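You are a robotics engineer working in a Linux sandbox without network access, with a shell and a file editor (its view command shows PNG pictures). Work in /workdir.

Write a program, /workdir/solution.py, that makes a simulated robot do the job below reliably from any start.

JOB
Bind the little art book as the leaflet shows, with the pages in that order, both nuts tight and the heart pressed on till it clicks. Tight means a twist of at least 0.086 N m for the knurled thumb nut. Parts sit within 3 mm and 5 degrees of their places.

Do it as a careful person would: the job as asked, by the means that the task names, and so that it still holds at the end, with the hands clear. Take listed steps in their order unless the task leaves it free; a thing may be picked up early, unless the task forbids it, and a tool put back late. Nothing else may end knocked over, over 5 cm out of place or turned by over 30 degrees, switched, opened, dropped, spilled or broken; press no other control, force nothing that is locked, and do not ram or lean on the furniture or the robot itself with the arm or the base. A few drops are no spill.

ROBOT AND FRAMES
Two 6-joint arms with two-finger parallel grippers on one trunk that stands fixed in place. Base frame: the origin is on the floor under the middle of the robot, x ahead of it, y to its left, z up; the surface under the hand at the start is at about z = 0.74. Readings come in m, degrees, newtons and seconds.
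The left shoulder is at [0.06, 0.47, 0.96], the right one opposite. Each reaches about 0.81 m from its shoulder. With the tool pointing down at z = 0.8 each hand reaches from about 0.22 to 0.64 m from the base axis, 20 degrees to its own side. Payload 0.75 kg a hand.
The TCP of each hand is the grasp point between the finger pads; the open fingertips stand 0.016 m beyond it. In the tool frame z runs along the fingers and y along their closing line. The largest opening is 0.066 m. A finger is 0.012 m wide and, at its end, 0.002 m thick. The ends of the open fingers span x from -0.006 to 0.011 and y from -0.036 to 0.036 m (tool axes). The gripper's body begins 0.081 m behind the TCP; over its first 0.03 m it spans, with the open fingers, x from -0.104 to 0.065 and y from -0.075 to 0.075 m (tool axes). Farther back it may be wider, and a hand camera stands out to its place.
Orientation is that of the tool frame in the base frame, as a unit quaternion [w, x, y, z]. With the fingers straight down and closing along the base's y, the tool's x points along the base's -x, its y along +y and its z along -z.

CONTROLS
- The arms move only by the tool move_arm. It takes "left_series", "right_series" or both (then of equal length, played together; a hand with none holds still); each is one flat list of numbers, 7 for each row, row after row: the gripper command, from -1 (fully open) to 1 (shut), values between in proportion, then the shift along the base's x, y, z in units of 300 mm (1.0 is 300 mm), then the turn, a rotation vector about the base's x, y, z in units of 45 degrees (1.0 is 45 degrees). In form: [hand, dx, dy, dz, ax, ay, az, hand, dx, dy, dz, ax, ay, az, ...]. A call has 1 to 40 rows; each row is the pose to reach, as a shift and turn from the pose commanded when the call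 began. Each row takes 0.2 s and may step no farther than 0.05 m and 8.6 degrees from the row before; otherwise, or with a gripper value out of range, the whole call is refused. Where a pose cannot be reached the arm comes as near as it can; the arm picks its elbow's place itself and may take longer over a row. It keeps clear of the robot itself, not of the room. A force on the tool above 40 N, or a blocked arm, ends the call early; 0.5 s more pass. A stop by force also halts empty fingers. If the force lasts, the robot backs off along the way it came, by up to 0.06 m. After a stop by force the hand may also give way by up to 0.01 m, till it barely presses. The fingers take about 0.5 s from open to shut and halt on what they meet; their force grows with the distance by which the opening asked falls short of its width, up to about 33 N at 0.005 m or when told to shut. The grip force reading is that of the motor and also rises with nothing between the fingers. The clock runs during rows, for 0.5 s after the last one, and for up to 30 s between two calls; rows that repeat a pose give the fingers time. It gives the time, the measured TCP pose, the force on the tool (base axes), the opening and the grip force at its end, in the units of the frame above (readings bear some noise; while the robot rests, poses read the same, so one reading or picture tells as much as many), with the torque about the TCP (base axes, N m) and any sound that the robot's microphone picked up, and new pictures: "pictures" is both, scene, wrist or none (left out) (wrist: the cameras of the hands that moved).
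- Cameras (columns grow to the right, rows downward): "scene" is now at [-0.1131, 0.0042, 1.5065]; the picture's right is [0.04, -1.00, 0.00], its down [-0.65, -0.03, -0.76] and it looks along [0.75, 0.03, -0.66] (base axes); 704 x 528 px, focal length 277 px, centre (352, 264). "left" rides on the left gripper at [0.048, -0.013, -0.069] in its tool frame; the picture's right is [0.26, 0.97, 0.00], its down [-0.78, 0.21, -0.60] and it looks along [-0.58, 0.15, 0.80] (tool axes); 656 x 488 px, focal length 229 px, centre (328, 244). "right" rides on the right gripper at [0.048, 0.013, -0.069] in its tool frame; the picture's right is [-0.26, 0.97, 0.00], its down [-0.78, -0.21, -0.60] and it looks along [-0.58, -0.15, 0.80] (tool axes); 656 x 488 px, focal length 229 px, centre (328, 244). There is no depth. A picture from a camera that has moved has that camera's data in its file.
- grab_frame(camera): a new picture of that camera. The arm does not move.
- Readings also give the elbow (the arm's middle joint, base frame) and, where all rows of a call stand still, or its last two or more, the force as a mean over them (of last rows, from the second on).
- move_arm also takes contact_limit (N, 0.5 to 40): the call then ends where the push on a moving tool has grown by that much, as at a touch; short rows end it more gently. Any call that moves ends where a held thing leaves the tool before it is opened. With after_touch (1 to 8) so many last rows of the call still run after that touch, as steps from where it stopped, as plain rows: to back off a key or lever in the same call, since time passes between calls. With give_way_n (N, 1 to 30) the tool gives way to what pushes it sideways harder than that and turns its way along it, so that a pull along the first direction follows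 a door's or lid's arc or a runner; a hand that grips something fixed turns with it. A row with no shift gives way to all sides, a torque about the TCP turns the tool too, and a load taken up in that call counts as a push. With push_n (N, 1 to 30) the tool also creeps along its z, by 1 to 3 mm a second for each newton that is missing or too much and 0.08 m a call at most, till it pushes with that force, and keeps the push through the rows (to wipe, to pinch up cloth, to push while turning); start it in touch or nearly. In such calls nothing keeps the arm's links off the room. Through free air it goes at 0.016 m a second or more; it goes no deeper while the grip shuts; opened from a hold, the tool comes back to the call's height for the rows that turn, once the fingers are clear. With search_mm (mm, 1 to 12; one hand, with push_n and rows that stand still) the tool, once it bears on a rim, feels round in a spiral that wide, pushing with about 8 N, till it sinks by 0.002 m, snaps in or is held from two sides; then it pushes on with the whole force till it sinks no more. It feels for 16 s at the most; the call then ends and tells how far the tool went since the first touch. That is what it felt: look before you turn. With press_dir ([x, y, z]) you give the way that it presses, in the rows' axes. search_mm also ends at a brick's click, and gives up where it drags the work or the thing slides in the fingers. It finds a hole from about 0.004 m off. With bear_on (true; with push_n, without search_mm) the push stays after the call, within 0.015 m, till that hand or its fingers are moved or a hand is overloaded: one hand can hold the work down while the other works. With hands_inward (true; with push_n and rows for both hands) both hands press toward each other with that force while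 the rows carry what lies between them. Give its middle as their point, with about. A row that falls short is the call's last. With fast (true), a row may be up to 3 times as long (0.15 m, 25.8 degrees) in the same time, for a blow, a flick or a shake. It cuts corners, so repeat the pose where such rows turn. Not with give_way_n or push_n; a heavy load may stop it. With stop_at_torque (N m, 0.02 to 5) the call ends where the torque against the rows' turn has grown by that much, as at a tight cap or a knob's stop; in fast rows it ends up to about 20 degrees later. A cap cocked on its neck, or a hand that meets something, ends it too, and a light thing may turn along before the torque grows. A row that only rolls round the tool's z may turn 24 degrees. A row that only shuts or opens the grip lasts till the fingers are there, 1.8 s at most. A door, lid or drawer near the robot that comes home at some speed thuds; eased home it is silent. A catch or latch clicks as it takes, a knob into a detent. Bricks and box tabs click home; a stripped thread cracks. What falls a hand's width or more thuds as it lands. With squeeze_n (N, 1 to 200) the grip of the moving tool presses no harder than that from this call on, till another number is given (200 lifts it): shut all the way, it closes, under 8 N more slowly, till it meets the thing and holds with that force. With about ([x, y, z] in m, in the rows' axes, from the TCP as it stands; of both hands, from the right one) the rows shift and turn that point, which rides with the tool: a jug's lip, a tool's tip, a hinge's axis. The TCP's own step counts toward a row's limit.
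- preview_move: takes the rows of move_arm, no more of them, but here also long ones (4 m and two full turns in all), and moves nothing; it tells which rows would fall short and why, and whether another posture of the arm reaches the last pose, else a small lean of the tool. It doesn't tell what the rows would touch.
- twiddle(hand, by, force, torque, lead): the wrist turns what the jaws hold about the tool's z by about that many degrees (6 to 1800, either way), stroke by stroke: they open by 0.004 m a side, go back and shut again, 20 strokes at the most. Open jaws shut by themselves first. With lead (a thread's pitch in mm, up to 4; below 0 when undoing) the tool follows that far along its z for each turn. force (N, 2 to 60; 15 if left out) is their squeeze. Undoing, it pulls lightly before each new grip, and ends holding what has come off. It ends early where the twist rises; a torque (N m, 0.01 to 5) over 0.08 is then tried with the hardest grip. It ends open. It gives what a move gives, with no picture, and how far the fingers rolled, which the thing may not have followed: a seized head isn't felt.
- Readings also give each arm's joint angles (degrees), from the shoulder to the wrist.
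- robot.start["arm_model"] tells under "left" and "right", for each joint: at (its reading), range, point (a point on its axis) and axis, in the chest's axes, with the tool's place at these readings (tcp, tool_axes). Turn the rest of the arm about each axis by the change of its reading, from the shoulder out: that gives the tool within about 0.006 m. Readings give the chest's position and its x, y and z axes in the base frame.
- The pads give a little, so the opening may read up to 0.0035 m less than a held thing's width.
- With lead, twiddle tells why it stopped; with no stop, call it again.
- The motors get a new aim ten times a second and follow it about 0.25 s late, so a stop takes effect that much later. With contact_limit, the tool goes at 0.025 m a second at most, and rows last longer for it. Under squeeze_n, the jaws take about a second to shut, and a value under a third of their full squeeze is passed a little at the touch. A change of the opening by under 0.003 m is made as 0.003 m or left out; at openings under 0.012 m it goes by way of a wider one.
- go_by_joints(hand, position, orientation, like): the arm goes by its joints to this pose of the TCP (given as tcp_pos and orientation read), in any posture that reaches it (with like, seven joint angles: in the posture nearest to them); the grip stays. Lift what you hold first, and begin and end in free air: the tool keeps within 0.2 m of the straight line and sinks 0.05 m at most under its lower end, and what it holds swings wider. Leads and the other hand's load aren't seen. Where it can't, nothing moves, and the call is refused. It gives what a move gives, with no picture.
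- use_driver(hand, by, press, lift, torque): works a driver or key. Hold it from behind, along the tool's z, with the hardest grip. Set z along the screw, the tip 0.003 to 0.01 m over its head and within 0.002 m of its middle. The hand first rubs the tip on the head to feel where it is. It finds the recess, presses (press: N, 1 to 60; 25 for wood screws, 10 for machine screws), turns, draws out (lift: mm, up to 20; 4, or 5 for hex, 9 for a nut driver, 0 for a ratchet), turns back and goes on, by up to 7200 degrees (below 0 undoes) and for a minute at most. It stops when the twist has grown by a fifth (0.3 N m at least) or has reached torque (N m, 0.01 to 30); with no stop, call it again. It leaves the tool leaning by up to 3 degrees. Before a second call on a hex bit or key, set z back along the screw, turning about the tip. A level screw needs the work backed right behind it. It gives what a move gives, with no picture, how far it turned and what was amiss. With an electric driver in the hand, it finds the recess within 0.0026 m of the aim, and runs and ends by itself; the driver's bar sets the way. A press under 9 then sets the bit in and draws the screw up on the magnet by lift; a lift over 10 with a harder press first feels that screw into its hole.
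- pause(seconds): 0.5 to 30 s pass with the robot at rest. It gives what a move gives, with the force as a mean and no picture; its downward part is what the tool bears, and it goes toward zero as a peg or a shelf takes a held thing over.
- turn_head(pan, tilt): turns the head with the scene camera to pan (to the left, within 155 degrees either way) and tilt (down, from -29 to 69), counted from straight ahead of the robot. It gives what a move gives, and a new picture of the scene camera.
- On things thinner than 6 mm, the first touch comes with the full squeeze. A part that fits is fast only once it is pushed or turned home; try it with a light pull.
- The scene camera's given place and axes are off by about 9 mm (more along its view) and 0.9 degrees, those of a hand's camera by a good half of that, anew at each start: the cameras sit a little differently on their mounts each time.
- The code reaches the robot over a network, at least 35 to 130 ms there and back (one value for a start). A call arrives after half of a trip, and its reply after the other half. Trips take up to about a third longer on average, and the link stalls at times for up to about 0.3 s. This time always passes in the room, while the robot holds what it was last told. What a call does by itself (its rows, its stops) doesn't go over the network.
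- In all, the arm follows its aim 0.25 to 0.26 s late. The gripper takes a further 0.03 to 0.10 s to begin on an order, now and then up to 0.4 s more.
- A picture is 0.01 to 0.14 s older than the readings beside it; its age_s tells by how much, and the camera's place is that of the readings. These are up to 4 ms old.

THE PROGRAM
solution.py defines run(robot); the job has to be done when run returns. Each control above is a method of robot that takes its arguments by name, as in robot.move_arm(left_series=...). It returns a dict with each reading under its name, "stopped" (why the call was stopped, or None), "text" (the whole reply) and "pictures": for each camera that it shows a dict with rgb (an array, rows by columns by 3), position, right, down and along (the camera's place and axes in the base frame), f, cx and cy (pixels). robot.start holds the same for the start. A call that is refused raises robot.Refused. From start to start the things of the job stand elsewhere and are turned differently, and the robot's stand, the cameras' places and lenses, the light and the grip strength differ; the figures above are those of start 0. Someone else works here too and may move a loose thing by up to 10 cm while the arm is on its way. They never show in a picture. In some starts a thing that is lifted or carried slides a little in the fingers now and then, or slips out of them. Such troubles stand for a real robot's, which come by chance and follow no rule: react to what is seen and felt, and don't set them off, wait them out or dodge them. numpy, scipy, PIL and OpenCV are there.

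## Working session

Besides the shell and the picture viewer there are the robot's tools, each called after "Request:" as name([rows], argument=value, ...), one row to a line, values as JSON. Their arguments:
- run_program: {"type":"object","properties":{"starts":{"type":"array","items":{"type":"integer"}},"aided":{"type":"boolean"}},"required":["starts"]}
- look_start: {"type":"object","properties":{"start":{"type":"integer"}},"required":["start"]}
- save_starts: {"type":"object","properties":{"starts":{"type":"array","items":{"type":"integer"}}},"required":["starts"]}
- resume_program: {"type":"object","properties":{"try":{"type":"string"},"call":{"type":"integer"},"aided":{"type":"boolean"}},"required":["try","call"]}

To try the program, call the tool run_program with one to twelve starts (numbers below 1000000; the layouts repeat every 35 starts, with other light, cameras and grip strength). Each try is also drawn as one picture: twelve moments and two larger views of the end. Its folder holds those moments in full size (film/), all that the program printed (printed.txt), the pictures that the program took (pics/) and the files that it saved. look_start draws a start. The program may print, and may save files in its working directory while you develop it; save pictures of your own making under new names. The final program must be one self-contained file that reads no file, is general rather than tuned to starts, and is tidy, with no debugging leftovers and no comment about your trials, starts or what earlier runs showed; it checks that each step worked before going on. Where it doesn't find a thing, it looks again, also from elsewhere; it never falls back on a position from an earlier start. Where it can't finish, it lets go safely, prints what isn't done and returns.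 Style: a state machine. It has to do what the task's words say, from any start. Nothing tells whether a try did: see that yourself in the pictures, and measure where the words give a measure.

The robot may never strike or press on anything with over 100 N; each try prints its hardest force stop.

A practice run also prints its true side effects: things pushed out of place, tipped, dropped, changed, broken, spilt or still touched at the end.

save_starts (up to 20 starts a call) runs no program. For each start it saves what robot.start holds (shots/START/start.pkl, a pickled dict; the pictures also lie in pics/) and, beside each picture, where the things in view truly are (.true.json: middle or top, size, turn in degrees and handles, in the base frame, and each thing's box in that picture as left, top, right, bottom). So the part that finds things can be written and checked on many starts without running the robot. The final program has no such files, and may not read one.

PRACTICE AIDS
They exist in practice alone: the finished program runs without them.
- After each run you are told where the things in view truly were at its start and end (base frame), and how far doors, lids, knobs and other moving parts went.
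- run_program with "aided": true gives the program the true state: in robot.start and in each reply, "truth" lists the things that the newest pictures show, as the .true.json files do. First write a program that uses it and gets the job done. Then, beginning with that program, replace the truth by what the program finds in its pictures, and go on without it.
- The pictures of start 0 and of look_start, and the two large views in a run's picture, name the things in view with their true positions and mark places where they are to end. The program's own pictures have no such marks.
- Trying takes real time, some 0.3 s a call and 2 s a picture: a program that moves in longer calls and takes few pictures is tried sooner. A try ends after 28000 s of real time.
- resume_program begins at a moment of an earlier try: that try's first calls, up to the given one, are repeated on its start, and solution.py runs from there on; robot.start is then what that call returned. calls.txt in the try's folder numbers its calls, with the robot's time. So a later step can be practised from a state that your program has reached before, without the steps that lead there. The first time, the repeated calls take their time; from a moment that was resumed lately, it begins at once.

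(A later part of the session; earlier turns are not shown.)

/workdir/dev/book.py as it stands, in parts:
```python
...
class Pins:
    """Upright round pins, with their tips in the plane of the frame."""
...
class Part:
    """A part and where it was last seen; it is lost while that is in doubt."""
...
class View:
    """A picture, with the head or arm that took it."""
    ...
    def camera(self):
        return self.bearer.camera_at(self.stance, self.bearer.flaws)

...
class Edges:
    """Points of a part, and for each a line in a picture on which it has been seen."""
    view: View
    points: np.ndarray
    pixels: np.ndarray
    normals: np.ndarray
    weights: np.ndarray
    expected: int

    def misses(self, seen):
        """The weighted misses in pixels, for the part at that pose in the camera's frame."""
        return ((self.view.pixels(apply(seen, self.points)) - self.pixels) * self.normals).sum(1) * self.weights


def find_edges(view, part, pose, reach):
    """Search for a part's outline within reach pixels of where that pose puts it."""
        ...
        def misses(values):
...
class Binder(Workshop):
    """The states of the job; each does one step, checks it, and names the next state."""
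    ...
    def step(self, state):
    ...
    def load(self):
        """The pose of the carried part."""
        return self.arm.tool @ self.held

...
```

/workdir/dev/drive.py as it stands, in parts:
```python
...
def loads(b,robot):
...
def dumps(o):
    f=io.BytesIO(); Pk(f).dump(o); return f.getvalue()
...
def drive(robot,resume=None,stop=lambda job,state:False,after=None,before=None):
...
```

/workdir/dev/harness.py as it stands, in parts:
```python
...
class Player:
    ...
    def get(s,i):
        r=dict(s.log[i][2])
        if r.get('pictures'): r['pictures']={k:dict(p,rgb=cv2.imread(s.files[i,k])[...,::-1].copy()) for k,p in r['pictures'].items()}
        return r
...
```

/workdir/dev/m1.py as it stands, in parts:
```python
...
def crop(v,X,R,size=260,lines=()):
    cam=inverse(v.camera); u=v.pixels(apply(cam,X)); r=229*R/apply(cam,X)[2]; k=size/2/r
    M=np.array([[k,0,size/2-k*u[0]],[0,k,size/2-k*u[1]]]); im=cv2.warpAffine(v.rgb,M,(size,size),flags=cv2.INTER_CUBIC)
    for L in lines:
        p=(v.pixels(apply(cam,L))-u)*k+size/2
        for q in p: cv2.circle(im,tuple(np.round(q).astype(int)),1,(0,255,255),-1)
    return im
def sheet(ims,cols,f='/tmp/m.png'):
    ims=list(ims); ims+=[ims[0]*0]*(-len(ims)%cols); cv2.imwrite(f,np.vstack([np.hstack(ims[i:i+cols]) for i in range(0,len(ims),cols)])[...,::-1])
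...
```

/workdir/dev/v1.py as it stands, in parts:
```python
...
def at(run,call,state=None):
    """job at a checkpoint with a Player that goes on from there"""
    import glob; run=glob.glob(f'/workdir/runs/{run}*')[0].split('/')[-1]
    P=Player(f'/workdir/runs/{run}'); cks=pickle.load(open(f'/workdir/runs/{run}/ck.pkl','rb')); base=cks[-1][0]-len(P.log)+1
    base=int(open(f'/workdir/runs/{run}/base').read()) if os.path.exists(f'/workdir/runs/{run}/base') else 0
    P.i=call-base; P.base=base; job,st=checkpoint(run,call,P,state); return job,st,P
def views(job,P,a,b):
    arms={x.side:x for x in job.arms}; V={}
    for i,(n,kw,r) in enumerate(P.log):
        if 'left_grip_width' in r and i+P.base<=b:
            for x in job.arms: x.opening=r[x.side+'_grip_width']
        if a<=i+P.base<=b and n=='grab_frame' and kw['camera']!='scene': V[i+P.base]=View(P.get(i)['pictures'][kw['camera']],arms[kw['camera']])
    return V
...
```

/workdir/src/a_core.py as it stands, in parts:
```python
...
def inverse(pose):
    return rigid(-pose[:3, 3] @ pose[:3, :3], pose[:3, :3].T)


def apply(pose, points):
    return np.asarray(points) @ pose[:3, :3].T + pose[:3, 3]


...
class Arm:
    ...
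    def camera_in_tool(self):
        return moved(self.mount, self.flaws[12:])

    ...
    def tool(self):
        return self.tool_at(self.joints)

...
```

```bash
cd /workdir; cat dev/drive.py dev/show.sh dev/v1.py dev/m1.py; ls runs | tail -20; sed -n 425,520p runs/038_start0/notes.txt | grep -v "   home " | cut -c1-220
```

```text
"""dev only: runs the state machine with checkpoints, so that resume_program can go on from one."""
import sys; sys.path.insert(0,'/workdir/dev')
import book, pickle, traceback, os, io, time
from book import *
from harness import Recorder
SH={k:getattr(book,k) for k in('PAGE','SPACER','FRONT_COVER','BACK_COVER','NUT','HEART')}
class Pk(pickle.Pickler):
    def persistent_id(s,o):
        if isinstance(o,Recorder): return 'robot'
        if isinstance(o,Shape): return [k for k,v in SH.items() if v is o][0]
        if isinstance(o,Relief): return ('relief',__import__('zlib').compress(o.heights.tobytes(),1))
        if isinstance(o,State): return ('state',o.name)
def loads(b,robot):
    class U(pickle.Unpickler):
        def persistent_load(s,k):
            if k=='robot': return robot
            if k[0]=='state': return State[k[1]]
            if k[0]=='relief':
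                r=Relief(); r.heights=np.frombuffer(__import__('zlib').decompress(k[1]),np.float32).reshape(r.heights.shape).copy(); return r
            return SH[k]
    return U(io.BytesIO(b)).load()
def dumps(o):
    f=io.BytesIO(); Pk(f).dump(o); return f.getvalue()
def checkpoint(run,call,robot=None,state=None):
    return loads([b for n,s,b in pickle.load(open(f'/workdir/runs/{run}/ck.pkl','rb')) if n==call and state in(None,s)][-1],robot)
def drive(robot,resume=None,stop=lambda job,state:False,after=None,before=None):
    robot=Recorder(robot); base=0; cks=[]; t0=time.time()
    if resume:
        base=resume[1]; job,state=checkpoint(*resume[:2],robot,*resume[2:])
        for k,v in Binder(robot).__dict__.items(): job.__dict__.setdefault(k,v)
    else: job,state=Binder(robot),State.SURVEY
    try:
        if before: state=before(job,state) or state
        while state is not State.DONE and not stop(job,state):
            state=job.step(state)
            n=base+len(robot.log)-1; cks.append((n,state.name,dumps((job,state)))); log('@',n,state.name,int(time.time()-t0))
        if after: after(job)
    except Exception:
        log(traceback.format_exc()); print(traceback.format_exc()[-300:])
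    finally:
        open('base','w').write(str(base)); robot.save(); pickle.dump(cks,open('ck.pkl','wb'))
#!/bin/bash
# show.sh run [extra pattern to drop]
grep -v "  home \|examine\|lifted\|seen\|sunk\|gripped${2:+\|$2}" /workdir/runs/$1*/notes.txt | cut -c1-${W:-150}
from m1 import *
from drive import checkpoint
import book; book.log=lambda *a: print(*[np.round(x, 2) if isinstance(x, (np.ndarray, float, np.floating)) else x for x in a])
def at(run,call,state=None):
    """job at a checkpoint with a Player that goes on from there"""
    import glob; run=glob.glob(f'/workdir/runs/{run}*')[0].split('/')[-1]
    P=Player(f'/workdir/runs/{run}'); cks=pickle.load(open(f'/workdir/runs/{run}/ck.pkl','rb')); base=cks[-1][0]-len(P.log)+1
    base=int(open(f'/workdir/runs/{run}/base').read()) if os.path.exists(f'/workdir/runs/{run}/base') else 0
    P.i=call-base; P.base=base; job,st=checkpoint(run,call,P,state); return job,st,P
def views(job,P,a,b):
    arms={x.side:x for x in job.arms}; V={}
    for i,(n,kw,r) in enumerate(P.log):
        if 'left_grip_width' in r and i+P.base<=b:
            for x in job.arms: x.opening=r[x.side+'_grip_width']
        if a<=i+P.base<=b and n=='grab_frame' and kw['camera']!='scene': V[i+P.base]=View(P.get(i)['pictures'][kw['camera']],arms[kw['camera']])
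    return V
def truth(P,i,*names): return [t for t in P.log[i-P.base][2].get('truth',[]) if any(n in t['name'] for n in names)]
import os
import sys; sys.path.insert(0,'/workdir/dev')
from book import *
from harness import Player
import pickle
np.set_printoptions(linewidth=200,suppress=True,precision=2)
def load(d):
    P=Player(d); c=pickle.load(open(d+'/cal.pkl','rb')); arms={k:Arm(P,k) for k in('left','right')}; head=Head()
    for b,f,g in zip((head,*arms.values()),c['flaws'],c['grey']): b.flaws=f; b.grey=g
    V={i:View(P.get(i)['pictures'][kw['camera']],arms[kw['camera']]) for i,(n,kw,r) in enumerate(P.log) if n=='grab_frame'}
    return P,arms,V,c['n']
def crop(v,X,R,size=260,lines=()):
    cam=inverse(v.camera); u=v.pixels(apply(cam,X)); r=229*R/apply(cam,X)[2]; k=size/2/r
    M=np.array([[k,0,size/2-k*u[0]],[0,k,size/2-k*u[1]]]); im=cv2.warpAffine(v.rgb,M,(size,size),flags=cv2.INTER_CUBIC)
    for L in lines:
        p=(v.pixels(apply(cam,L))-u)*k+size/2
        for q in p: cv2.circle(im,tuple(np.round(q).astype(int)),1,(0,255,255),-1)
    return im
def sheet(ims,cols,f='/tmp/m.png'):
    ims=list(ims); ims+=[ims[0]*0]*(-len(ims)%cols); cv2.imwrite(f,np.vstack([np.hstack(ims[i:i+cols]) for i in range(0,len(ims),cols)])[...,::-1])
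if __name__=='__main__':
    P,arms,V,n=load('runs/013_start14'); C=[v for i,v in V.items() if i>=n]; print(len(C),[a.flaws.round(3) for a in arms.values()])
    for k,v in enumerate(C): cv2.imwrite(f'/tmp/c{k:02d}.png',v.rgb[...,::-1])
036_start17
036_start4
036_start7
037_start15
037_start17
037_start4
037_start7
038_start0
038_start10
038_start12
038_start14
038_start15
038_start16
038_start19
038_start3
038_start7
038_start9
039_start14
039_start19
039_start7
    homed right 4.4 [ 0.34 -0.01  0.44] [ 0.11 -0.08  0.37]
  set down 1.83
@ 573 PLAN 464
PLAN spacer left direct [427.8   55.58 750.  ] [465.69 150.53 774.5 ] 3.18
@ 573 LOOK 464
   examine spacer 2 121 0.93 [4.37 2.31] [428.71  55.78 749.92] [0.23 0.21 1.33]
  seen [ 0.91  0.2  -0.08] [ 0.23  0.22 -0.28]
@ 579 PICK 469
    homed left 3.5 [0.51 0.32 0.74] [-0.47 -0.6   0.12]
  sunk 0.7 [-1.17  0.62 -0.7 ]
  gripped 17.2 12.8
  lifted 17.2
@ 592 THREAD 475
  in hand 28 0.54 [-0.6  -0.08  1.58] [-0.61  2.48 -0.46]
  beside 84.38 [54. 36. 50.] -0.0
  in hand 21 0.4 [-0.05  0.02 -1.16] [-1.79 -1.4  -0.02]
SETBACK THREAD Setback('the spacer does not show in the hand') 
@ 596 RECOVER 483
@ 597 THREAD 483
  in hand 22 0.42 [0.24 0.12 1.14] [ 1.16 -3.39 -0.51]
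  beside 84.73 [54. 42. 50.] 0.0
  in hand 21 0.4 [-0.48 -0.3  -1.95] [-3.35 -0.04  0.81]
SETBACK THREAD Setback('the spacer does not show in the hand') 
@ 600 RECOVER 487
@ 601 THREAD 487
  in hand 20 0.38 [-0.04  0.02  0.86] [ 0.12 -1.29  0.18]
SETBACK THREAD Setback('the spacer does not show in the hand') 
@ 602 RECOVER 488
@ 603 SET_DOWN 488
  in hand 28 0.53 [ 0.26 -0.45 -2.29] [-2.39 -3.01  0.57]
    homed left 3.4 [ 0.97 -0.15  0.22] [ 0.03 -0.02 -0.19]
  set down 0.67
@ 618 SEARCH 504
   examine pink page 2 138 0.86 [2.5 1.6] [465.86 151.01 767.55] [ -0.44   0.09 -87.61]
   examine nut 1 21 0.95 [2.82] [525.7  177.03 755.  ] [-0.61  0.61 17.16]
   examine nut 3 81 0.84 [2.68] [523.22 219.29 757.57] [ -1.24  -0.27 -88.39]
   examine heart 1 21 0.75 [3.09] [522.83 127.36 753.16] [-5.2   5.54 90.36]
  searched 0.12 4 []
@ 631 LOCATE 512
   examine pink page 2 121 0.83 [2.5  1.79] [465.77 150.99 767.43] [ -0.19  -0.17 -87.6 ]
  located [-0.09 -0.02 -0.07] [-0.18  0.18  0.01]
@ 636 PLAN 514
PLAN spacer left direct [428.71  55.78 749.92] [465.77 150.99 774.5 ] 3.2
@ 636 LOOK 515
   examine spacer 2 124 0.93 [4.42 1.91] [428.08  57.22 749.14] [-0.48  0.71  1.31]
  seen [-0.62  1.44 -0.79] [-0.72  0.48 -0.01]
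@ 642 PICK 520
    homed left 3.3 [ 0.58  0.45 -0.  ] [-0.19 -0.22 -0.07]
  sunk 1.31 [-0.22 -0.43 -1.31]
  gripped 17.2 12.4
  lifted 17.0
@ 655 THREAD 527
  in hand 27 0.54 [0.12 0.11 2.47] [-0.02  2.44 -1.12]
  beside 84.73 [54. 42. 50.] 0.0
  in hand 22 0.44 [ 1.27 -0.35  4.35] [ 8.96  3.4  -2.1 ]
  posts 31 0.91 [ 0.23 -0.46 -0.42] -0.52
    homed left 2.4 [-2.08 -1.12 -4.08] [1.54 1.18 0.59]
    homed left 2.4 [-4.75  0.61 -4.25] [1.34 1.3  0.02]
    homed left 2.4 [-3.15 -0.06 -3.97] [ 1.06  0.86 -0.14]
    homed left 2.4 [-1.89  0.45 -3.1 ] [ 0.86  0.68 -0.04]
```

```bash
cd /workdir; W=170 dev/show.sh 038_start0 "^@\|homed" | sed -n 60,200p
```

```text
  set down 0.87
PLAN pink page left direct [408.37  35.03 748.5 ] [469.77 146.26 770.5 ] 3.21
  in hand 62 0.91 [-0.55 -0.3  -0.02] [ 0.25 -0.34 -0.02]
  beside 50.95 [-36.  30.  20.] 0.0
  in hand 62 0.9 [-0.04 -0.05  0.07] [-0.15 -0.37 -0.02]
  posts 29 0.85 [ 0.16 -0.3  -0.46] 0.41
  caught 3.83 [-1.21  0.24  6.57] [-0.4 -0.2  2.5]
  caught 24.52 [ 0.83 -1.64 14.39] [-0.8  0.4  1.1]
  caught 17.65 [ 2.01 -2.64 21.29] [ 0.  -1.5  0.9]
  caught 11.23 [ 3.5 -3.7 27.7] [-0.3 -0.5  1.3]
  threaded [-3.5  3.7 14.3] 1.12 [-0.3 -0.5  1.3]
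  seated 80 0.87 [-0.61  1.36 -0.09] [-0.37 -0.08  0.44]
  posts 27 0.79 [-0.12 -0.5  -0.27] -0.21
PLAN spacer right by_stop [ 440.82 -221.18  757.  ] [427.8   55.58 750.  ] 8.34
  in hand 48 0.87 [-0.04 -0.1  -0.09] [-0.03 -0.22  0.27]
  set down 1.83
PLAN spacer left direct [427.8   55.58 750.  ] [465.69 150.53 774.5 ] 3.18
  in hand 28 0.54 [-0.6  -0.08  1.58] [-0.61  2.48 -0.46]
  beside 84.38 [54. 36. 50.] -0.0
  in hand 21 0.4 [-0.05  0.02 -1.16] [-1.79 -1.4  -0.02]
SETBACK THREAD Setback('the spacer does not show in the hand') 
  in hand 22 0.42 [0.24 0.12 1.14] [ 1.16 -3.39 -0.51]
  beside 84.73 [54. 42. 50.] 0.0
  in hand 21 0.4 [-0.48 -0.3  -1.95] [-3.35 -0.04  0.81]
SETBACK THREAD Setback('the spacer does not show in the hand') 
  in hand 20 0.38 [-0.04  0.02  0.86] [ 0.12 -1.29  0.18]
SETBACK THREAD Setback('the spacer does not show in the hand') 
  in hand 28 0.53 [ 0.26 -0.45 -2.29] [-2.39 -3.01  0.57]
  set down 0.67
  searched 0.12 4 []
  located [-0.09 -0.02 -0.07] [-0.18  0.18  0.01]
PLAN spacer left direct [428.71  55.78 749.92] [465.77 150.99 774.5 ] 3.2
  in hand 27 0.54 [0.12 0.11 2.47] [-0.02  2.44 -1.12]
  beside 84.73 [54. 42. 50.] 0.0
  in hand 22 0.44 [ 1.27 -0.35  4.35] [ 8.96  3.4  -2.1 ]
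  posts 31 0.91 [ 0.23 -0.46 -0.42] -0.52
  caught 2.28 [-2.57  1.43  8.12] [-2.6  0.8 13.3]
  caught 2.28 [-1.42  2.07  8.93] [ 1.3 -1.   3.2]
  caught 22.38 [-1.17  1.3  14.11] [-0.4  0.7  4.8]
  caught 3.93 [-0.16  0.32 32.58] [-2.3  2.   8.8]
  caught 3.93 [ 0.19  0.68 32.58] [ 0.6 -0.7  4. ]
  threaded [-0.19 -0.68  6.92] 1.77 [ 0.6 -0.7  4. ]
  seated 73 0.96 [-3.63 -1.25 -0.11] [-0.4   1.15  2.08]
  posts 12 0.35 [-0.19  0.08  0.35] -0.15
PLAN orange page left direct [616.16 424.59 755.5 ] [462.13 148.53 777.  ] 0.08
  in hand 69 0.91 [-0.16  0.29  0.34] [ 0.34  0.14 -0.69]
  beside 80.26 [-36. -18.  20.] -15.0
  in hand 64 0.84 [-0.04  0.05 -0.32] [-0.28  0.37  0.02]
  posts 16 0.47 [-0.22  0.19  0.24] -0.17
  caught 2.99 [-2.    0.06  6.61] [-0.1  0.6  5.7]
  threaded [0.71 0.81 3.03] 0.06 [0.9 1.1 2.4]
  seated 82 0.89 [-0.49  0.08 -0.77] [ 0.3  -0.34  1.52]
  posts 7 0.21 [-0.   -0.3   0.35] -0.04
PLAN spacer right by_stop [ 394.74 -222.3   757.  ] [407.81  55.02 750.  ] 8.09
  in hand 44 0.81 [ 0.11 -0.09  0.06] [-0.46  0.05 -0.06]
  set down 2.07
PLAN spacer left direct [407.81  55.02 750.  ] [462.15 149.63 781.  ] 3.15
  in hand 28 0.55 [-0.23 -0.21 -0.34] [ 0.34  0.5  -0.15]
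  beside 80.75 [66. 42. 20.] -0.0
  in hand 25 0.46 [-0.15 -0.08 -1.24] [-1.89  1.4   0.14]
  posts 11 0.32 [ 0.32 -0.07  0.35] 0.27
  book 62 0.87 [ 0.21 -0.33 -1.14] [ 0.11  0.43 -0.13]
  posts 11 0.32 [0.2  0.28 0.29] 0.2
  threaded [ 0.1  -0.7   2.29] -0.08 [ 1.1 -0.2  0.8]
  seated 57 0.75 [ 0.02  0.44 -0.02] [-0.44 -0.18 -0.27]
  posts 14 0.41 [0.03 0.15 0.8 ] 0.03
PLAN yellow page left direct [429.13 -76.27 755.5 ] [462.52 149.15 783.5 ] 0.73
  in hand 47 0.63 [-0.14 -0.55 -0.07] [-0.19  0.07 -0.21]
  beside 91.26 [-18. -24.  20.] -0.0
  in hand 52 0.68 [-0.05  0.11 -0.15] [-0.18 -0.11 -0.  ]
  posts 14 0.41 [-0.17  0.22  0.1 ] -0.11
  caught 6.75 [-1.64  0.85 18.92] [-1.3  0.7  8.4]
  caught 6.75 [-1.91 -1.82 19.39] [-0.1 -0.1  3.8]
  caught 6.75 [-2.03 -4.98 19.6 ] [-0.9  0.3  3.4]
  threaded [2.03 4.98 9.4 ] 0.7 [-0.9  0.3  3.4]
  seated 78 0.85 [ 0.46 -0.25 -0.57] [-0.12 -0.06  1.09]
  posts 9 0.26 [-0.63  0.46 -0.22] -0.46
PLAN spacer right by_stop [ 578.83 -217.77  757.  ] [411.51 -76.88 757.  ] 0.72
  in hand 39 0.7 [ 0.08 -0.44 -0.37] [0.36 0.81 0.38]
  set down 0.24
PLAN spacer left direct [411.51 -76.88 757.  ] [464.86 154.09 787.5 ] 0.59
  in hand 53 0.87 [-0.22  0.42 -0.15] [ 0.02  0.33 -0.49]
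  beside 73.49 [24. 60. 35.] 0.0
  in hand 49 0.8 [-0.03  0.04 -0.09] [ 0.01 -0.17  0.02]
  posts 8 0.24 [-0.18  0.25 -0.07] -0.12
  book 45 0.9 [ 0.25 -0.25 -0.83] [-0.19  0.2   0.01]
  posts 8 0.24 [-0.39  0.55 -0.14] -0.25
  caught 14.46 [-1.03 -0.72  9.04] [-1.4  0.2  4.3]
  threaded [-3.08  2.21  3.04] -0.05 [-0.5 -0.3  1.7]
  seated 71 0.93 [ 0.28 -0.18 -0.61] [-0.11 -0.42 -1.37]
  posts 15 0.44 [0.3  0.81 0.1 ] 0.33
PLAN green page left direct [420.01 274.21 755.5 ] [462.61 156.68 790.  ] 0.01
  in hand 70 0.92 [-0.13 -0.58  0.32] [-0.13  0.37 -0.2 ]
  beside 79.98 [-36. -18.  20.] -15.0
  in hand 69 0.91 [-0.09 -0.   -0.04] [ 0.01 -0.16  0.  ]
  posts 12 0.35 [-0.23 -0.19  0.18] -0.22
  book 31 0.86 [-0.43 -0.67 -0.59] [-0.37 -0.16 -0.45]
  posts 14 0.41 [0.16 0.47 0.26] 0.19
  threaded [-0.87  0.42  2.22] 0.24 [ 0.2 -0.7  0.5]
  seated 81 0.88 [-0.03 -0.35 -0.68] [ 0.32 -0.06 -0.21]
  posts 5 0.15 [0.34 0.23 0.27] 0.28
PLAN spacer right by_stop [ 624.78 -216.58  757.  ] [411.51 -76.88 757.  ] 1.79
  in hand 50 0.89 [0.09 0.09 1.05] [-0.85 -0.47  0.1 ]
  set down 0.36
PLAN spacer left direct [411.51 -76.88 757.  ] [461.45 156.56 794.  ] 0.59
  in hand 49 0.8 [-0.24  1.27  0.03] [ 0.32 -0.26 -0.47]
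  beside 71.27 [42. 54. 20.] -0.0
  in hand 54 0.89 [-0.05  0.08 -0.05] [-0.06  0.17  0.  ]
  posts 13 0.38 [ 0.53 -0.24  0.12] 0.42
  book 65 0.89 [ 0.28  0.22 -0.55] [ 0.19  0.39 -0.08]
  posts 11 0.32 [ 0.4  -0.39  0.22] 0.3
  threaded [-0.18  0.11  3.23] -0.08 [0.3 0.  1.3]
  seated 74 0.97 [ 0.62  0.11 -0.57] [-0.12  1.    0.15]
  posts 15 0.44 [ 0.26 -0.13  0.25] 0.19
PLAN red page left direct [516.11 421.96 755.5 ] [462.35 156.85 796.5 ] 0.01
  in hand 70 0.92 [-0.16 -0.32 -0.17] [ 0.09  0.02 -0.88]
  beside 87.62 [-36. -18.  20.] -15.0
  in hand 73 0.96 [-0.06  0.06 -0.1 ] [-0.14  0.03  0.05]
  posts 14 0.52 [-0.44 -0.49  0.18] -0.4
  threaded [-0.02  0.35  3.23] -0.18 [0.6 0.2 1. ]
  seated 86 0.93 [-0.11 -0.22 -0.95] [ 0.22  0.05 -0.18]
  posts 9 0.26 [ 0.46 -0.09  0.08] 0.37
PLAN spacer right by_drag [ 670.58 -215.44  757.  ] [ 580.61 -217.83  757.  ] 3.99
PLAN spacer right by_stop [ 580.61 -217.83  756.47] [411.51 -76.88 757.  ] 0.73
PLAN spacer right by_stop [ 588.18 -218.1   756.42] [411.51 -76.88 757.  ] 0.8
  in hand 38 0.68 [ 0.12  0.11 -0.4 ] [ 0.32  0.83 -0.04]
  set down 0.04
PLAN spacer left direct [411.51 -76.88 757.  ] [461.77 156.49 800.5 ] 0.58
  in hand 42 0.69 [-0.23  0.73 -0.07] [-0.18 -0.28 -0.32]
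  beside 71.27 [42. 54. 20.] -0.0
  in hand 51 0.82 [-0.08  0.11 -0.11] [-0.18  0.14  0.02]
  posts 13 0.38 [ 0.56 -0.28  0.08] 0.44
  book 59 0.88 [ 0.29  0.26 -0.46] [-0.09 -0.14  0.12]
  posts 13 0.38 [ 0.36 -0.46  0.16] 0.26
  threaded [-0.2   0.27  2.42] -0.11 [ 0.2 -0.4  1.5]
  seated 72 0.95 [-0.18  0.13 -0.54] [-0.46  1.12 -0.03]
  posts 13 0.38 [ 0.35 -0.43  0.27] 0.26
```

```bash
cd /workdir/dev; cat > /tmp/a.py <<'E'
import sys; sys.path.insert(0,'/workdir/dev')
from v1 import *
job,st,P=at('038_start0',573,'LOOK')
V=views(job,P,573,680)
print(list(V))
ims=[cv2.resize(v.rgb,(492,366)) for i,v in V.items() if i in list(V)[:20]]
ks=list(V)
sheet([cv2.resize(V[k].rgb,(492,366)) for k in ks if 590<k<604 or 654<k<662][:9],3)
print([k for k in ks if 590<k<604 or 654<k<662])
E
python3 /tmp/a.py
```

```text
[577, 579, 593, 596, 598, 600, 602, 606, 622, 625, 628, 631, 634, 636, 640, 642, 656, 659]
[593, 596, 598, 600, 602, 656, 659]
```

View /tmp/m.png

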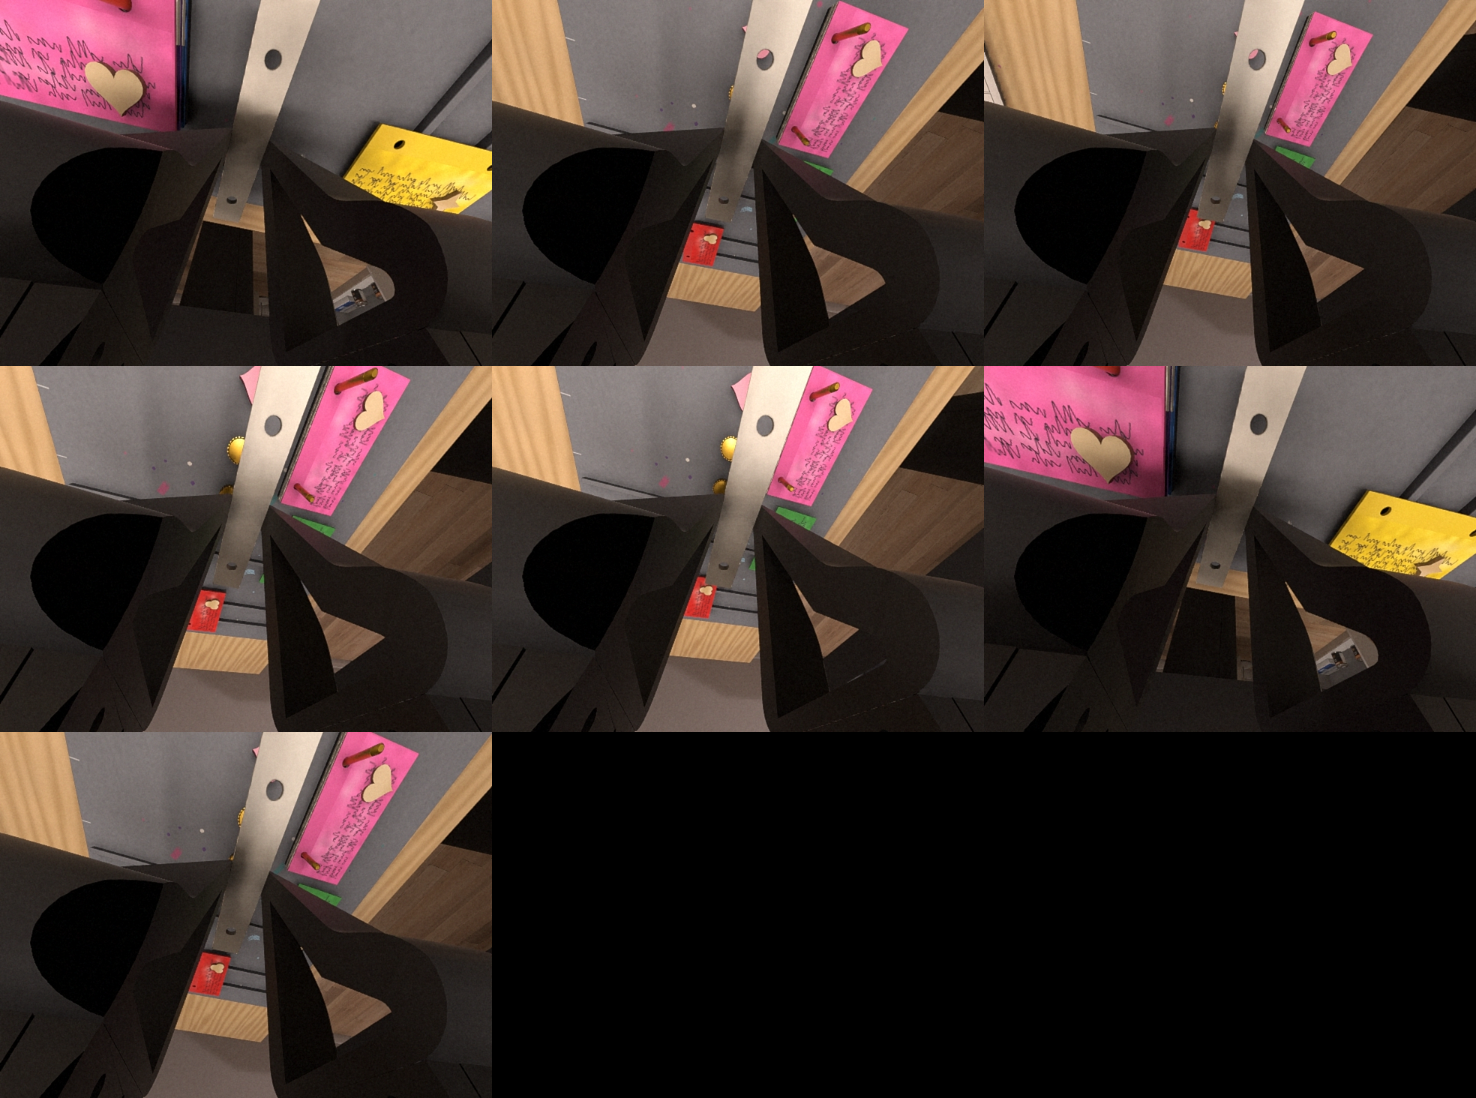

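```bash
cd /workdir; cat dev/harness.py dev/n7.py dev/ed.py dev/build.py; nproc; free -g | head -2; df -h /workdir | tail -1
```

```text
"""dev only: records what the robot replies, and plays it back offline."""
import pickle, numpy as np, cv2, os, sys, time, traceback
def strip(r):
    r=dict(r)
    if r.get('pictures'): r['pictures']={k:{a:b for a,b in p.items() if a!='rgb'} for k,p in r['pictures'].items()}
    return r
class Recorder:
    def __init__(s,robot):
        s._r=robot; s.start=robot.start; s.Refused=robot.Refused; s.log=[('start',{},strip(robot.start))]
    def __getattr__(s,name):
        f=getattr(s._r,name)
        def call(**kw):
            try: r=f(**kw)
            except s.Refused as e:
                s.log.append((name,kw,{'refused':str(e)})); raise
            s.log.append((name,kw,strip(r))); return r
        return call
    def save(s): pickle.dump(s.log,open('rec.pkl','wb'))
class End(BaseException): pass
class Player:
    class Refused(Exception): pass
    def __init__(s,d,upto=None,then=None):
        s.d=d; s.log=pickle.load(open(d+'/rec.pkl','rb')); s.i=0; s.index(); s.start=s.get(0); s.upto=upto or len(s.log)-1; s.then=then
        if then: s.Refused=then.Refused
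    def index(s):
        import glob
        s.files={}
        for cam in('left','right','scene'):
            fs=sorted(glob.glob(f'{s.d}/pics/*_{cam}.png'),key=lambda f:int(os.path.basename(f).split('_')[0]))
            ids=[i for i,(n,kw,r) in enumerate(s.log) if cam in (r.get('pictures') or {})]
            if len(fs)!=len(ids): print('picture count differs',cam,len(fs),len(ids))
            s.files.update({(i,cam):f for i,f in zip(ids,fs)})
    def get(s,i):
        r=dict(s.log[i][2])
        if r.get('pictures'): r['pictures']={k:dict(p,rgb=cv2.imread(s.files[i,k])[...,::-1].copy()) for k,p in r['pictures'].items()}
        return r
    def __getattr__(s,name):
        def call(**kw):
            s.i+=1
            if s.i>s.upto:
                if s.then: return getattr(s.then,name)(**kw)
                raise End()
            if s.log[s.i][0]!=name: print('replay differs at',s.i,name,s.log[s.i][0]); raise End()
            if 'refused' in s.log[s.i][2]: raise s.Refused(s.log[s.i][2]['refused'])
            return s.get(s.i)
        return call
from v1 import *
import book,glob; book.log=lambda *a:None
from harness import End
class Stop(BaseException): pass
def cases(pat='038'):
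    for d in sorted(glob.glob(f'/workdir/runs/{pat}*')):
        run=d.split('/')[-1]; cks=pickle.load(open(d+'/ck.pkl','rb'))
        for (n,s,b),nx in zip(cks,cks[1:]):
            if s=='SCREW' and nx[1]=='PLAN':
                P=Player(d); P.i=n; P.base=0
                from drive import loads
                job,st=loads(b,P); got={'V':[]}; of=job.find_posts; oi=job.in_hand
                def ih():
                    v=oi(); got['V'].append(v); return v
                def fp(view,posts):
                    got['before']=job.tips; r=of(view,posts); got.update(view=view,post=posts,tips=job.tips); raise Stop
                job.find_posts=fp; job.in_hand=ih
                try: job.step(st)
                except Stop: pass
                del job.find_posts, job.in_hand
                yield run,n,job,got,P
if __name__=='__main__':
    ims=[]
    for run,n,job,g,P in cases():
        v=g['view']; pins=Pins(g['post'],2.2*MM,5*MM); pts=lambda T:apply(T,pins.contour(apply(inverse(T),v.camera[:3,3]))[0])
        im=crop(v,apply(g['tips'],g['post'][0])-[0,0,.002],.009,190,[pts(g['tips'])]); cv2.putText(im,f'{run[9:]}:{n}',(3,14),0,.5,(255,255,0)); ims.append(im)
        load=v.camera@inverse(job.arm.camera_in_tool())@job.held
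        ims.append(crop(v,load[:3,3]-[0,0,.005],.02,190,[apply(load,NUT.contour(apply(inverse(load),v.camera[:3,3]))[0])]))
    sheet(ims,8)
def edit(p,*pairs):
    p='/workdir/src/'+p; s=open(p).read()
    for a,b in pairs:
        assert s.count(a)==1,(p,a,s.count(a)); s=s.replace(a,b)
    open(p,'w').write(s)
def between(p,a,b,new):
    p='/workdir/src/'+p; s=open(p).read(); assert s.count(a)==1,(a,s.count(a)); i=s.index(a); j=s.index(b,i+1); open(p,'w').write(s[:i]+new+s[j:])
import glob
open('/workdir/dev/book.py','w').write('\n\n'.join(open(f).read() for f in sorted(glob.glob('/workdir/src/*.py'))))
2
               total        used        free      shared  buff/cache   available
Mem:               3           0           3           0           0           3
/dev/vda        252G  4.7G   77G   6% /
```

```bash
cd /workdir; python3 - <<'E'
import re
s=open('dev/drive.py').read()
s=s.replace("from harness import Recorder","from harness import Recorder, Player").replace("isinstance(o,Recorder)","isinstance(o,(Recorder,Player))")
open('dev/drive.py','w').write(s)
E
cat > dev/events.py <<'E'
"""dev only: replays runs and stores the job at every call of some methods, with its pictures (as call numbers)."""
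from v1 import *
import book,glob,zlib,drive
from harness import End
from drive import loads,dumps
book.log=lambda *a:None
METHODS=('find_posts','find_book','on_posts','measure_nut')
def pack(v): return (v.call,v.bearer.side,v.opening,zlib.compress(v.clear.tobytes(),1))
def extract(d):
    run=d.split('/')[-1]; cks=pickle.load(open(d+'/ck.pkl','rb')); P=Player(d); out=[]
    osnap=Binder.snap; ofit=book.fit
    def snap(s):
        v=osnap(s); v.call=P.i; return v
    cur={}
    def fit(views,part,guess,spread,reaches=(8,4,2)):
        r=ofit(views,part,guess,spread,reaches); who=sys._getframe(1).f_code.co_name
        if who=='<listcomp>': who=sys._getframe(2).f_code.co_name
        if who!='examine' and all(hasattr(v,'call') for v in views):
            out.append(dict(run=run,n=cur['n'],state=cur['s'],who=who,views=[pack(v) for v in views],guess=guess,result=r,name=part.name,
                            pins=getattr(part.shape,'tips',None),job=dumps(cur['job'])))
        return r
    Binder.snap=snap; book.fit=fit
    for n,s,b in cks:
        if s in('THREAD','SEAT','SCREW','TIGHTEN','PRESS','CHECK','SET_DOWN'):
            P.i=n; job,st=loads(b,P); cur.update(n=n,s=s,job=job)
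            try: job.step(st)
            except End: pass
    Binder.snap=osnap; book.fit=ofit
    pickle.dump(out,open(d+'/events.pkl','wb')); return out
_P={}
def events(pat,pick=lambda e:True):
    for f in sorted(glob.glob(f'/workdir/runs/{pat}/events.pkl')):
        d=os.path.dirname(f); P=Player(d)
        for e in pickle.load(open(f,'rb')):
            if pick(e):
                job=loads(e['job'],P); arms={a.side:a for a in job.arms}; V=[]
                for call,side,opening,clear in e['views']:
                    keep=arms[side].opening; arms[side].opening=opening; v=View(P.get(call)['pictures'][side],arms[side]); arms[side].opening=keep
                    v.clear=np.frombuffer(zlib.decompress(clear),np.uint8).reshape(v.clear.shape).copy(); v.call=call; V.append(v)
                e['P']=P; e['tag']=f"{e['run'].split('start')[1]}:{V[0].call}"
                yield e,job,V
if __name__=='__main__':
    for d in sorted(glob.glob(f'/workdir/runs/{sys.argv[1]}*'))[int(sys.argv[2])::2]: print(d,len(extract(d)),flush=True)
E
cd dev; diff book.py book_038.py && echo same; (OMP_NUM_THREADS=1 python3 events.py 038 0 & OMP_NUM_THREADS=1 python3 events.py 038 1; wait) 2>&1 | tail -20
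```

```text
same
/workdir/runs/038_start0 152
/workdir/runs/038_start10 154
/workdir/runs/038_start12 175
/workdir/runs/038_start14 181
/workdir/runs/038_start15 186
/workdir/runs/038_start16 190
/workdir/runs/038_start19 188
/workdir/runs/038_start3 179
/workdir/runs/038_start7 147
/workdir/runs/038_start9 179
```

```bash
cd /workdir/dev; cat > s11.py <<'E'
from events import *
rows={}
for e,job,V in events('038*',lambda e:e['who']=='in_hand'):
    v=V[0]; tool=v.camera@inverse(job.arm.camera_in_tool()); held=inverse(tool)@e['result'][0]
    d=job.move.hold.tool@held; r=Rotation.from_matrix(d[:3,:3]).as_rotvec()/DEG
    mid=apply(held,job.part.shape.middle)
    sh=job.part.shape; lean=round(np.degrees(np.arcsin(-job.move.hold.tool[2,0])))
    sgn=np.sign(job.move.hold.tool[1,1])
    rows.setdefault(e['name'].split()[-1],[]).append((e['tag'],job.arm.side,lean,e['result'][2],d[0,3]*1e3,mid[1]*1e3,d[2,3]*1e3,r[0]*sgn,r[1]*sgn,r[2]))
for k,R in rows.items():
    print(k,len(R))
    A=np.array([r[3:] for r in R]); g=A[:,0]>.7
    print('  share pct',np.percentile(A[:,0],[0,5,25,50]))
    print('  good: mean',A[g,1:].mean(0),'sd',A[g,1:].std(0),'max',abs(A[g,1:]).max(0))
    for run in sorted({r[0].split(':')[0] for r in R}):
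        for side in('left','right'):
            m=np.array([r[0].split(':')[0]==run and r[1]==side for r in R])&g
            if m.sum()>2 and k in('page','spacer'): print('    ',run,side,m.sum(),A[m,1:].mean(0),A[m,1:].std(0))
    for r in R:
        if r[3]<.6: print('   low',r[:3],np.array(r[3:]))
E
python3 s11.py
```

```text
page 141
  share pct [0.42 0.49 0.85 0.9 ]
  good: mean [ 0.04  0.04  0.94 -0.07  0.   -0.04] sd [0.94 0.1  0.79 0.33 0.26 0.25] max [2.   0.29 2.64 0.79 0.6  0.68]
     0 left 12 [-0.71  0.2   0.81  0.02 -0.05 -0.28] [0.82 0.05 0.86 0.24 0.28 0.25]
     10 left 10 [ 0.15  0.06  0.83  0.27  0.11 -0.23] [0.66 0.07 0.36 0.23 0.19 0.16]
     12 left 10 [-0.02 -0.06  0.87  0.04 -0.11  0.17] [0.52 0.04 0.41 0.2  0.2  0.21]
     14 left 10 [-0.52  0.02  0.95  0.08  0.04  0.07] [0.87 0.03 0.49 0.26 0.17 0.1 ]
     15 left 10 [ 0.53  0.08  0.64 -0.22  0.1  -0.25] [0.83 0.03 0.35 0.28 0.17 0.08]
     16 left 11 [ 0.68 -0.08  1.69 -0.22 -0.34 -0.17] [0.49 0.04 0.4  0.31 0.16 0.11]
     19 left 12 [ 0.81  0.05  1.68  0.13 -0.01  0.26] [0.74 0.06 0.52 0.33 0.16 0.14]
     3 left 10 [ 0.08 -0.03  1.58 -0.05  0.01 -0.07] [0.43 0.03 0.65 0.25 0.26 0.05]
     7 left 12 [ 1.12  0.12  0.26 -0.43  0.05  0.05] [0.48 0.08 0.75 0.21 0.23 0.22]
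     9 left 10 [-0.36 -0.09  0.41 -0.32 -0.11  0.07] [0.22 0.05 0.6  0.17 0.26 0.11]
   low ('10:506', 'right', -20) [ 0.51  0.8   0.09 -0.01 -0.18  0.12  0.17]
   low ('10:508', 'right', -20) [ 0.47  0.95  0.08  0.07 -0.57  0.11  0.2 ]
   low ('12:476', 'right', -20) [ 0.52  0.3  -0.02  0.41  0.17  0.64 -0.16]
   low ('14:524', 'right', -20) [ 0.54 -0.32  0.04  0.    0.59  0.52 -0.25]
   low ('15:492', 'right', -20) [ 0.57 -3.11  0.23  1.   -0.9   0.47 -0.27]
   low ('15:494', 'right', -20) [ 0.45 -3.11  0.28  0.09 -0.58  1.73 -0.16]
   low ('16:535', 'left', -20) [ 0.48  0.56 -0.12  1.77 -0.26  0.18  0.11]
   low ('16:537', 'left', -20) [ 0.46  0.51 -0.05  1.57 -0.5   0.43  0.18]
   low ('19:484', 'left', -20) [ 0.49 -0.64  0.16  2.69 -1.87 -0.04  0.48]
   low ('19:486', 'left', -20) [ 0.46 -0.68  0.29  2.35 -1.98  0.35  0.55]
   low ('3:508', 'right', -20) [ 0.49 -0.67 -0.31  0.29  0.88  0.82  0.19]
   low ('7:526', 'left', -20) [ 0.54  1.11  0.36  2.37 -0.91  0.02 -0.1 ]
   low ('7:528', 'left', -20) [ 0.42  0.9   0.34  1.28 -0.93  0.85 -0.01]
   low ('9:504', 'right', -20) [ 0.52 -0.43 -0.16  0.54 -0.24  0.51 -0.37]
heart 11
  share pct [0.37 0.49 0.73 0.84]
  good: mean [-0.25  0.1   0.67  0.2  -0.02 -0.48] sd [0.51 0.1  1.07 0.19 0.17 1.  ] max [1.66 0.32 3.19 0.5  0.28 2.18]
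   low ('12:1183', 'right', 50) [ 0.37 -1.03 -3.85  3.02 -0.92 -0.96 -1.57]
nut 62
  share pct [0.28 0.33 0.56 0.75]
  good: mean [ 0.46  0.02  0.68 -0.04 -0.03 -0.04] sd [0.65 0.2  0.44 0.22 0.18 0.3 ] max [1.75 0.65 1.78 0.55 0.34 0.65]
   low ('0:244', 'left', 0) [ 0.56  1.34  0.49  0.85 -0.76 -0.27  0.25]
   low ('10:825', 'left', 0) [ 0.59  0.56 -0.13  1.75  0.09 -0.22 -0.64]
   low ('14:1047', 'left', -15) [ 0.56  0.09  0.35  0.61 -0.08 -0.23 -0.09]
   low ('16:1078', 'left', 0) [ 0.28 -0.3   0.42  0.81 -0.01 -0.06 -0.31]
   low ('16:1080', 'left', 0) [ 0.44 -0.34  0.37  0.83 -0.01 -0.06 -0.31]
   low ('16:1082', 'left', 0) [ 0.33 -0.4   0.62  0.93 -0.01 -0.06 -0.31]
   low ('16:1084', 'left', 0) [ 0.44 -0.31  0.37  0.97 -0.01 -0.06 -0.31]
   low ('16:1086', 'left', 0) [ 0.33 -0.5  -0.04  1.04 -0.   -0.06 -0.31]
   low ('19:1129', 'left', -15) [ 0.53  1.56 -0.17  2.    0.06  0.3  -0.06]
   low ('19:1160', 'left', 0) [ 0.53  0.83 -0.02  1.49  0.12  0.01 -0.29]
   low ('3:1046', 'left', -15) [ 0.38  1.57 -0.47  0.65  0.05  0.2  -0.29]
   low ('9:759', 'left', 40) [ 0.5   3.09  0.55  1.18  0.2  -0.16 -0.17]
   low ('9:974', 'left', 0) [ 0.31  1.2  -1.29  1.76 -0.14 -0.37  0.26]
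   low ('9:1001', 'left', 0) [ 0.36  0.7  -0.92  0.73  0.19 -0.23  0.48]
   low ('9:1003', 'left', 0) [ 0.47  0.99 -1.25  0.75  0.19 -0.23  0.48]
   low ('9:1005', 'left', 0) [ 0.4   0.95 -1.23  0.78  0.19 -0.23  0.48]
   low ('9:1008', 'left', 0) [ 0.47  0.27 -0.4   0.77  0.19 -0.23  0.48]
   low ('9:1065', 'left', 40) [ 0.4   0.6   0.15 -2.48 -0.07  0.02  0.68]
   low ('9:1091', 'left', 0) [ 0.59  0.86 -0.32  0.6   0.33  0.09  0.12]
spacer 157
  share pct [0.38 0.5  0.62 0.78]
  good: mean [-0.34  0.05  1.49  0.07  0.19 -0.08] sd [1.07 0.08 1.4  0.76 0.55 0.35] max [2.98 0.27 5.38 2.9  1.97 0.87]
     0 left 6 [-0.34  0.23  1.17 -0.22  0.07 -0.3 ] [0.75 0.03 0.67 0.32 0.25 0.16]
     0 right 5 [ 0.12  0.09  1.25  0.16 -0.09  0.05] [0.67 0.01 0.32 0.35 0.41 0.17]
     10 right 7 [ 0.16  0.07  0.54 -0.94  0.25  0.04] [0.27 0.02 0.96 0.58 0.12 0.22]
     12 right 8 [-0.13  0.05  1.09  0.27  0.21 -0.03] [0.28 0.03 0.72 0.52 0.2  0.17]
     14 right 7 [ 0.88  0.07  1.23  0.05  0.28 -0.59] [0.72 0.01 0.83 0.4  0.18 0.2 ]
     15 right 6 [ 0.48  0.09  0.66 -0.2   0.3  -0.39] [0.62 0.02 0.31 0.29 0.17 0.1 ]
     16 left 6 [-2.31 -0.06  3.3   0.24 -0.23 -0.3 ] [0.22 0.04 1.49 0.48 1.23 0.18]
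     16 right 8 [ 0.25  0.1   1.9   0.11 -0.52 -0.25] [0.33 0.04 1.21 1.23 0.62 0.11]
     19 left 11 [-1.2   0.04  2.48 -0.46 -0.13  0.21] [0.78 0.05 1.82 0.51 0.14 0.09]
     19 right 3 [ 0.62 -0.02  2.62  0.66  0.32 -0.08] [0.27 0.03 1.98 0.39 0.23 0.11]
     3 right 7 [-0.07 -0.01  1.59  0.66  0.35  0.16] [0.5  0.04 0.97 1.07 0.15 0.24]
     7 left 14 [-1.41  0.04  1.02  0.56  0.82  0.36] [0.89 0.02 1.57 0.52 0.26 0.26]
     9 right 8 [ 0.28 -0.06  1.18  0.06  0.43 -0.42] [0.66 0.04 0.67 0.46 0.22 0.27]
   low ('0:316', 'left', 0) [ 0.49  0.45 -0.02  0.35  0.22 -1.16 -0.99]
   low ('0:428', 'left', 0) [ 0.52 -0.74  0.05  1.07  0.25 -2.15 -0.69]
   low ('0:431', 'left', 0) [ 0.4  -0.83 -0.18  1.31 -0.64 -2.08 -1.12]
   low ('0:593', 'left', 0) [ 0.54 -1.32  0.05  0.76  1.03 -2.04 -0.3 ]
   low ('0:596', 'left', 0) [ 0.4  -1.39  0.13 -0.4  -0.29 -0.18 -0.32]
   low ('0:598', 'left', 0) [ 0.42 -1.38 -0.23  1.9  -2.4  -3.03 -0.91]
   low ('0:600', 'left', 0) [ 0.4  -1.2   0.18 -0.09 -2.31  0.33 -0.18]
   low ('0:602', 'left', 0) [ 0.38 -1.37 -0.15  2.75 -3.7  -3.09 -0.76]
   low ('0:606', 'left', 0) [ 0.53 -1.26  0.13 -0.42  0.05 -0.07 -0.33]
   low ('0:656', 'left', 0) [ 0.54 -0.81 -0.09  1.16  0.06 -2.38 -1.28]
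   low ('0:659', 'left', 0) [  0.44  -0.18  -1.39   5.47   3.06 -11.47  -3.42]
   low ('0:817', 'left', 0) [ 0.55  0.57  0.21 -0.53 -0.24 -0.47  0.01]
   low ('0:820', 'left', 0) [ 0.46  0.62  0.36 -1.77  1.38  1.24  0.15]
   low ('10:216', 'right', -20) [ 0.53 -0.2   0.37  0.71 -0.64 -0.38  0.27]
   low ('12:436', 'right', -20) [ 0.57 -0.96  0.15  0.46  0.32  0.15 -0.19]
   low ('12:513', 'right', -20) [ 0.57 -0.27  0.14  0.91  4.32  0.31 -0.01]
   low ('12:599', 'right', -20) [ 0.53 -0.24  0.13  1.8  -0.1  -0.3   0.42]
   low ('12:680', 'right', -20) [ 0.57 -0.18  0.1   0.6  -0.35  0.36 -0.01]
   low ('14:226', 'right', -20) [ 0.58  1.78  0.08  0.85  0.47  0.44 -0.65]
   low ('14:317', 'right', -20) [ 0.58  1.21  0.15  1.2   0.75  0.41 -0.76]
   low ('14:489', 'right', -20) [ 0.5  -0.31  0.02  1.24 -0.53  0.42 -0.99]
   low ('14:563', 'right', -20) [ 0.57 -0.27  0.   -0.37 -0.18  0.81 -0.34]
   low ('14:658', 'right', -20) [ 0.58  0.54  0.14  1.54 -0.25  0.26 -0.29]
   low ('14:741', 'right', -20) [ 0.58  1.28  0.1   3.02  1.36  0.31 -0.65]
   low ('3:179', 'right', -20) [ 0.52 -0.55  0.1   4.01 -0.72 -0.15  0.02]
   low ('3:280', 'right', -20) [0.54 0.05 0.02 2.44 0.72 0.31 0.67]
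   low ('3:371', 'right', -20) [ 0.54 -0.69  0.02  2.39  0.51  0.2   0.31]
   low ('3:457', 'right', -20) [ 0.57  0.25  0.05  0.71 -0.35  0.61  0.16]
   low ('3:548', 'right', -20) [ 0.55 -0.58  0.03  1.33  0.22 -0.29 -0.02]
   low ('3:714', 'right', -20) [ 0.54 -0.69  0.05  0.05  0.03  0.67  0.33]
   low ('9:617', 'right', -20) [ 0.59 -0.67 -0.02  0.83  0.26  0.62 -0.45]
   low ('9:690', 'right', -20) [ 0.59 -0.07 -0.13  1.87  1.85  0.83 -0.37]
cover 18
  share pct [0.75 0.76 0.84 0.88]
  good: mean [-0.08  0.01  2.26  0.03  0.07  0.05] sd [1.02 0.1  1.06 0.5  0.56 0.23] max [1.81 0.23 4.29 1.1  1.07 0.42]
```

```bash
cd /workdir/dev; cat > s12.py <<'E'
from events import *
R=[]; ims=[]
for e,job,V in events('038*',lambda e:e['who']=='find_posts' and len(e['pins'])==2):
    v=V[0]; T=e['result'][0]; sh=[]
    for p in e['pins']:
        ed=find_edges(v,Part('p',Pins(p[None],2.2*MM,5*MM),('brass',)),T,2); sh.append(((abs(ed.misses(inverse(v.camera)@T))<2.5).sum(),ed.expected))
    bad=e['run'].endswith('start0') and e['n']>660
    R.append((e['tag'],e['state'],bad,sh,len(job.seats)))
    m=min(a/max(b,1) for a,b in sh)
    if (m<.3 and not bad) or (bad and len([i for i in ims])<8):
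        for p,(a,b) in zip(e['pins'],sh):
            im=crop(v,apply(T,p)-[0,0,.004],.012,120); cv2.putText(im,f"{e['tag']}{e['state'][0]} {a}/{b}",(2,10),0,.35,(255,255,0)); ims.append(im)
for st in('THREAD','SEAT'):
    for bad in(False,True):
        m=np.array([min(a/max(b,1) for a,b in r[3]) for r in R if r[1]==st and r[2]==bad]); ex=np.array([min(b for a,b in r[3]) for r in R if r[1]==st and r[2]==bad])
        print(st,bad,len(m),np.percentile(m,[0,5,10,25,50,90,100]),'expected',np.percentile(ex,[0,5,10,25,50]))
print(len(ims)); sheet(ims[:120],12)
E
python3 s12.py
```

```text
THREAD False 146 [0.   0.   0.32 0.53 0.71 0.88 0.94] expected [ 9. 17. 17. 17. 17.]
THREAD True 13 [0. 0. 0. 0. 0. 0. 0.] expected [10.  14.2 17.  17.  17. ]
SEAT False 140 [0.   0.   0.   0.   0.29 0.82 1.  ] expected [17. 17. 17. 17. 17.]
SEAT True 9 [0. 0. 0. 0. 0. 0. 0.] expected [17. 17. 17. 17. 17.]
180
```

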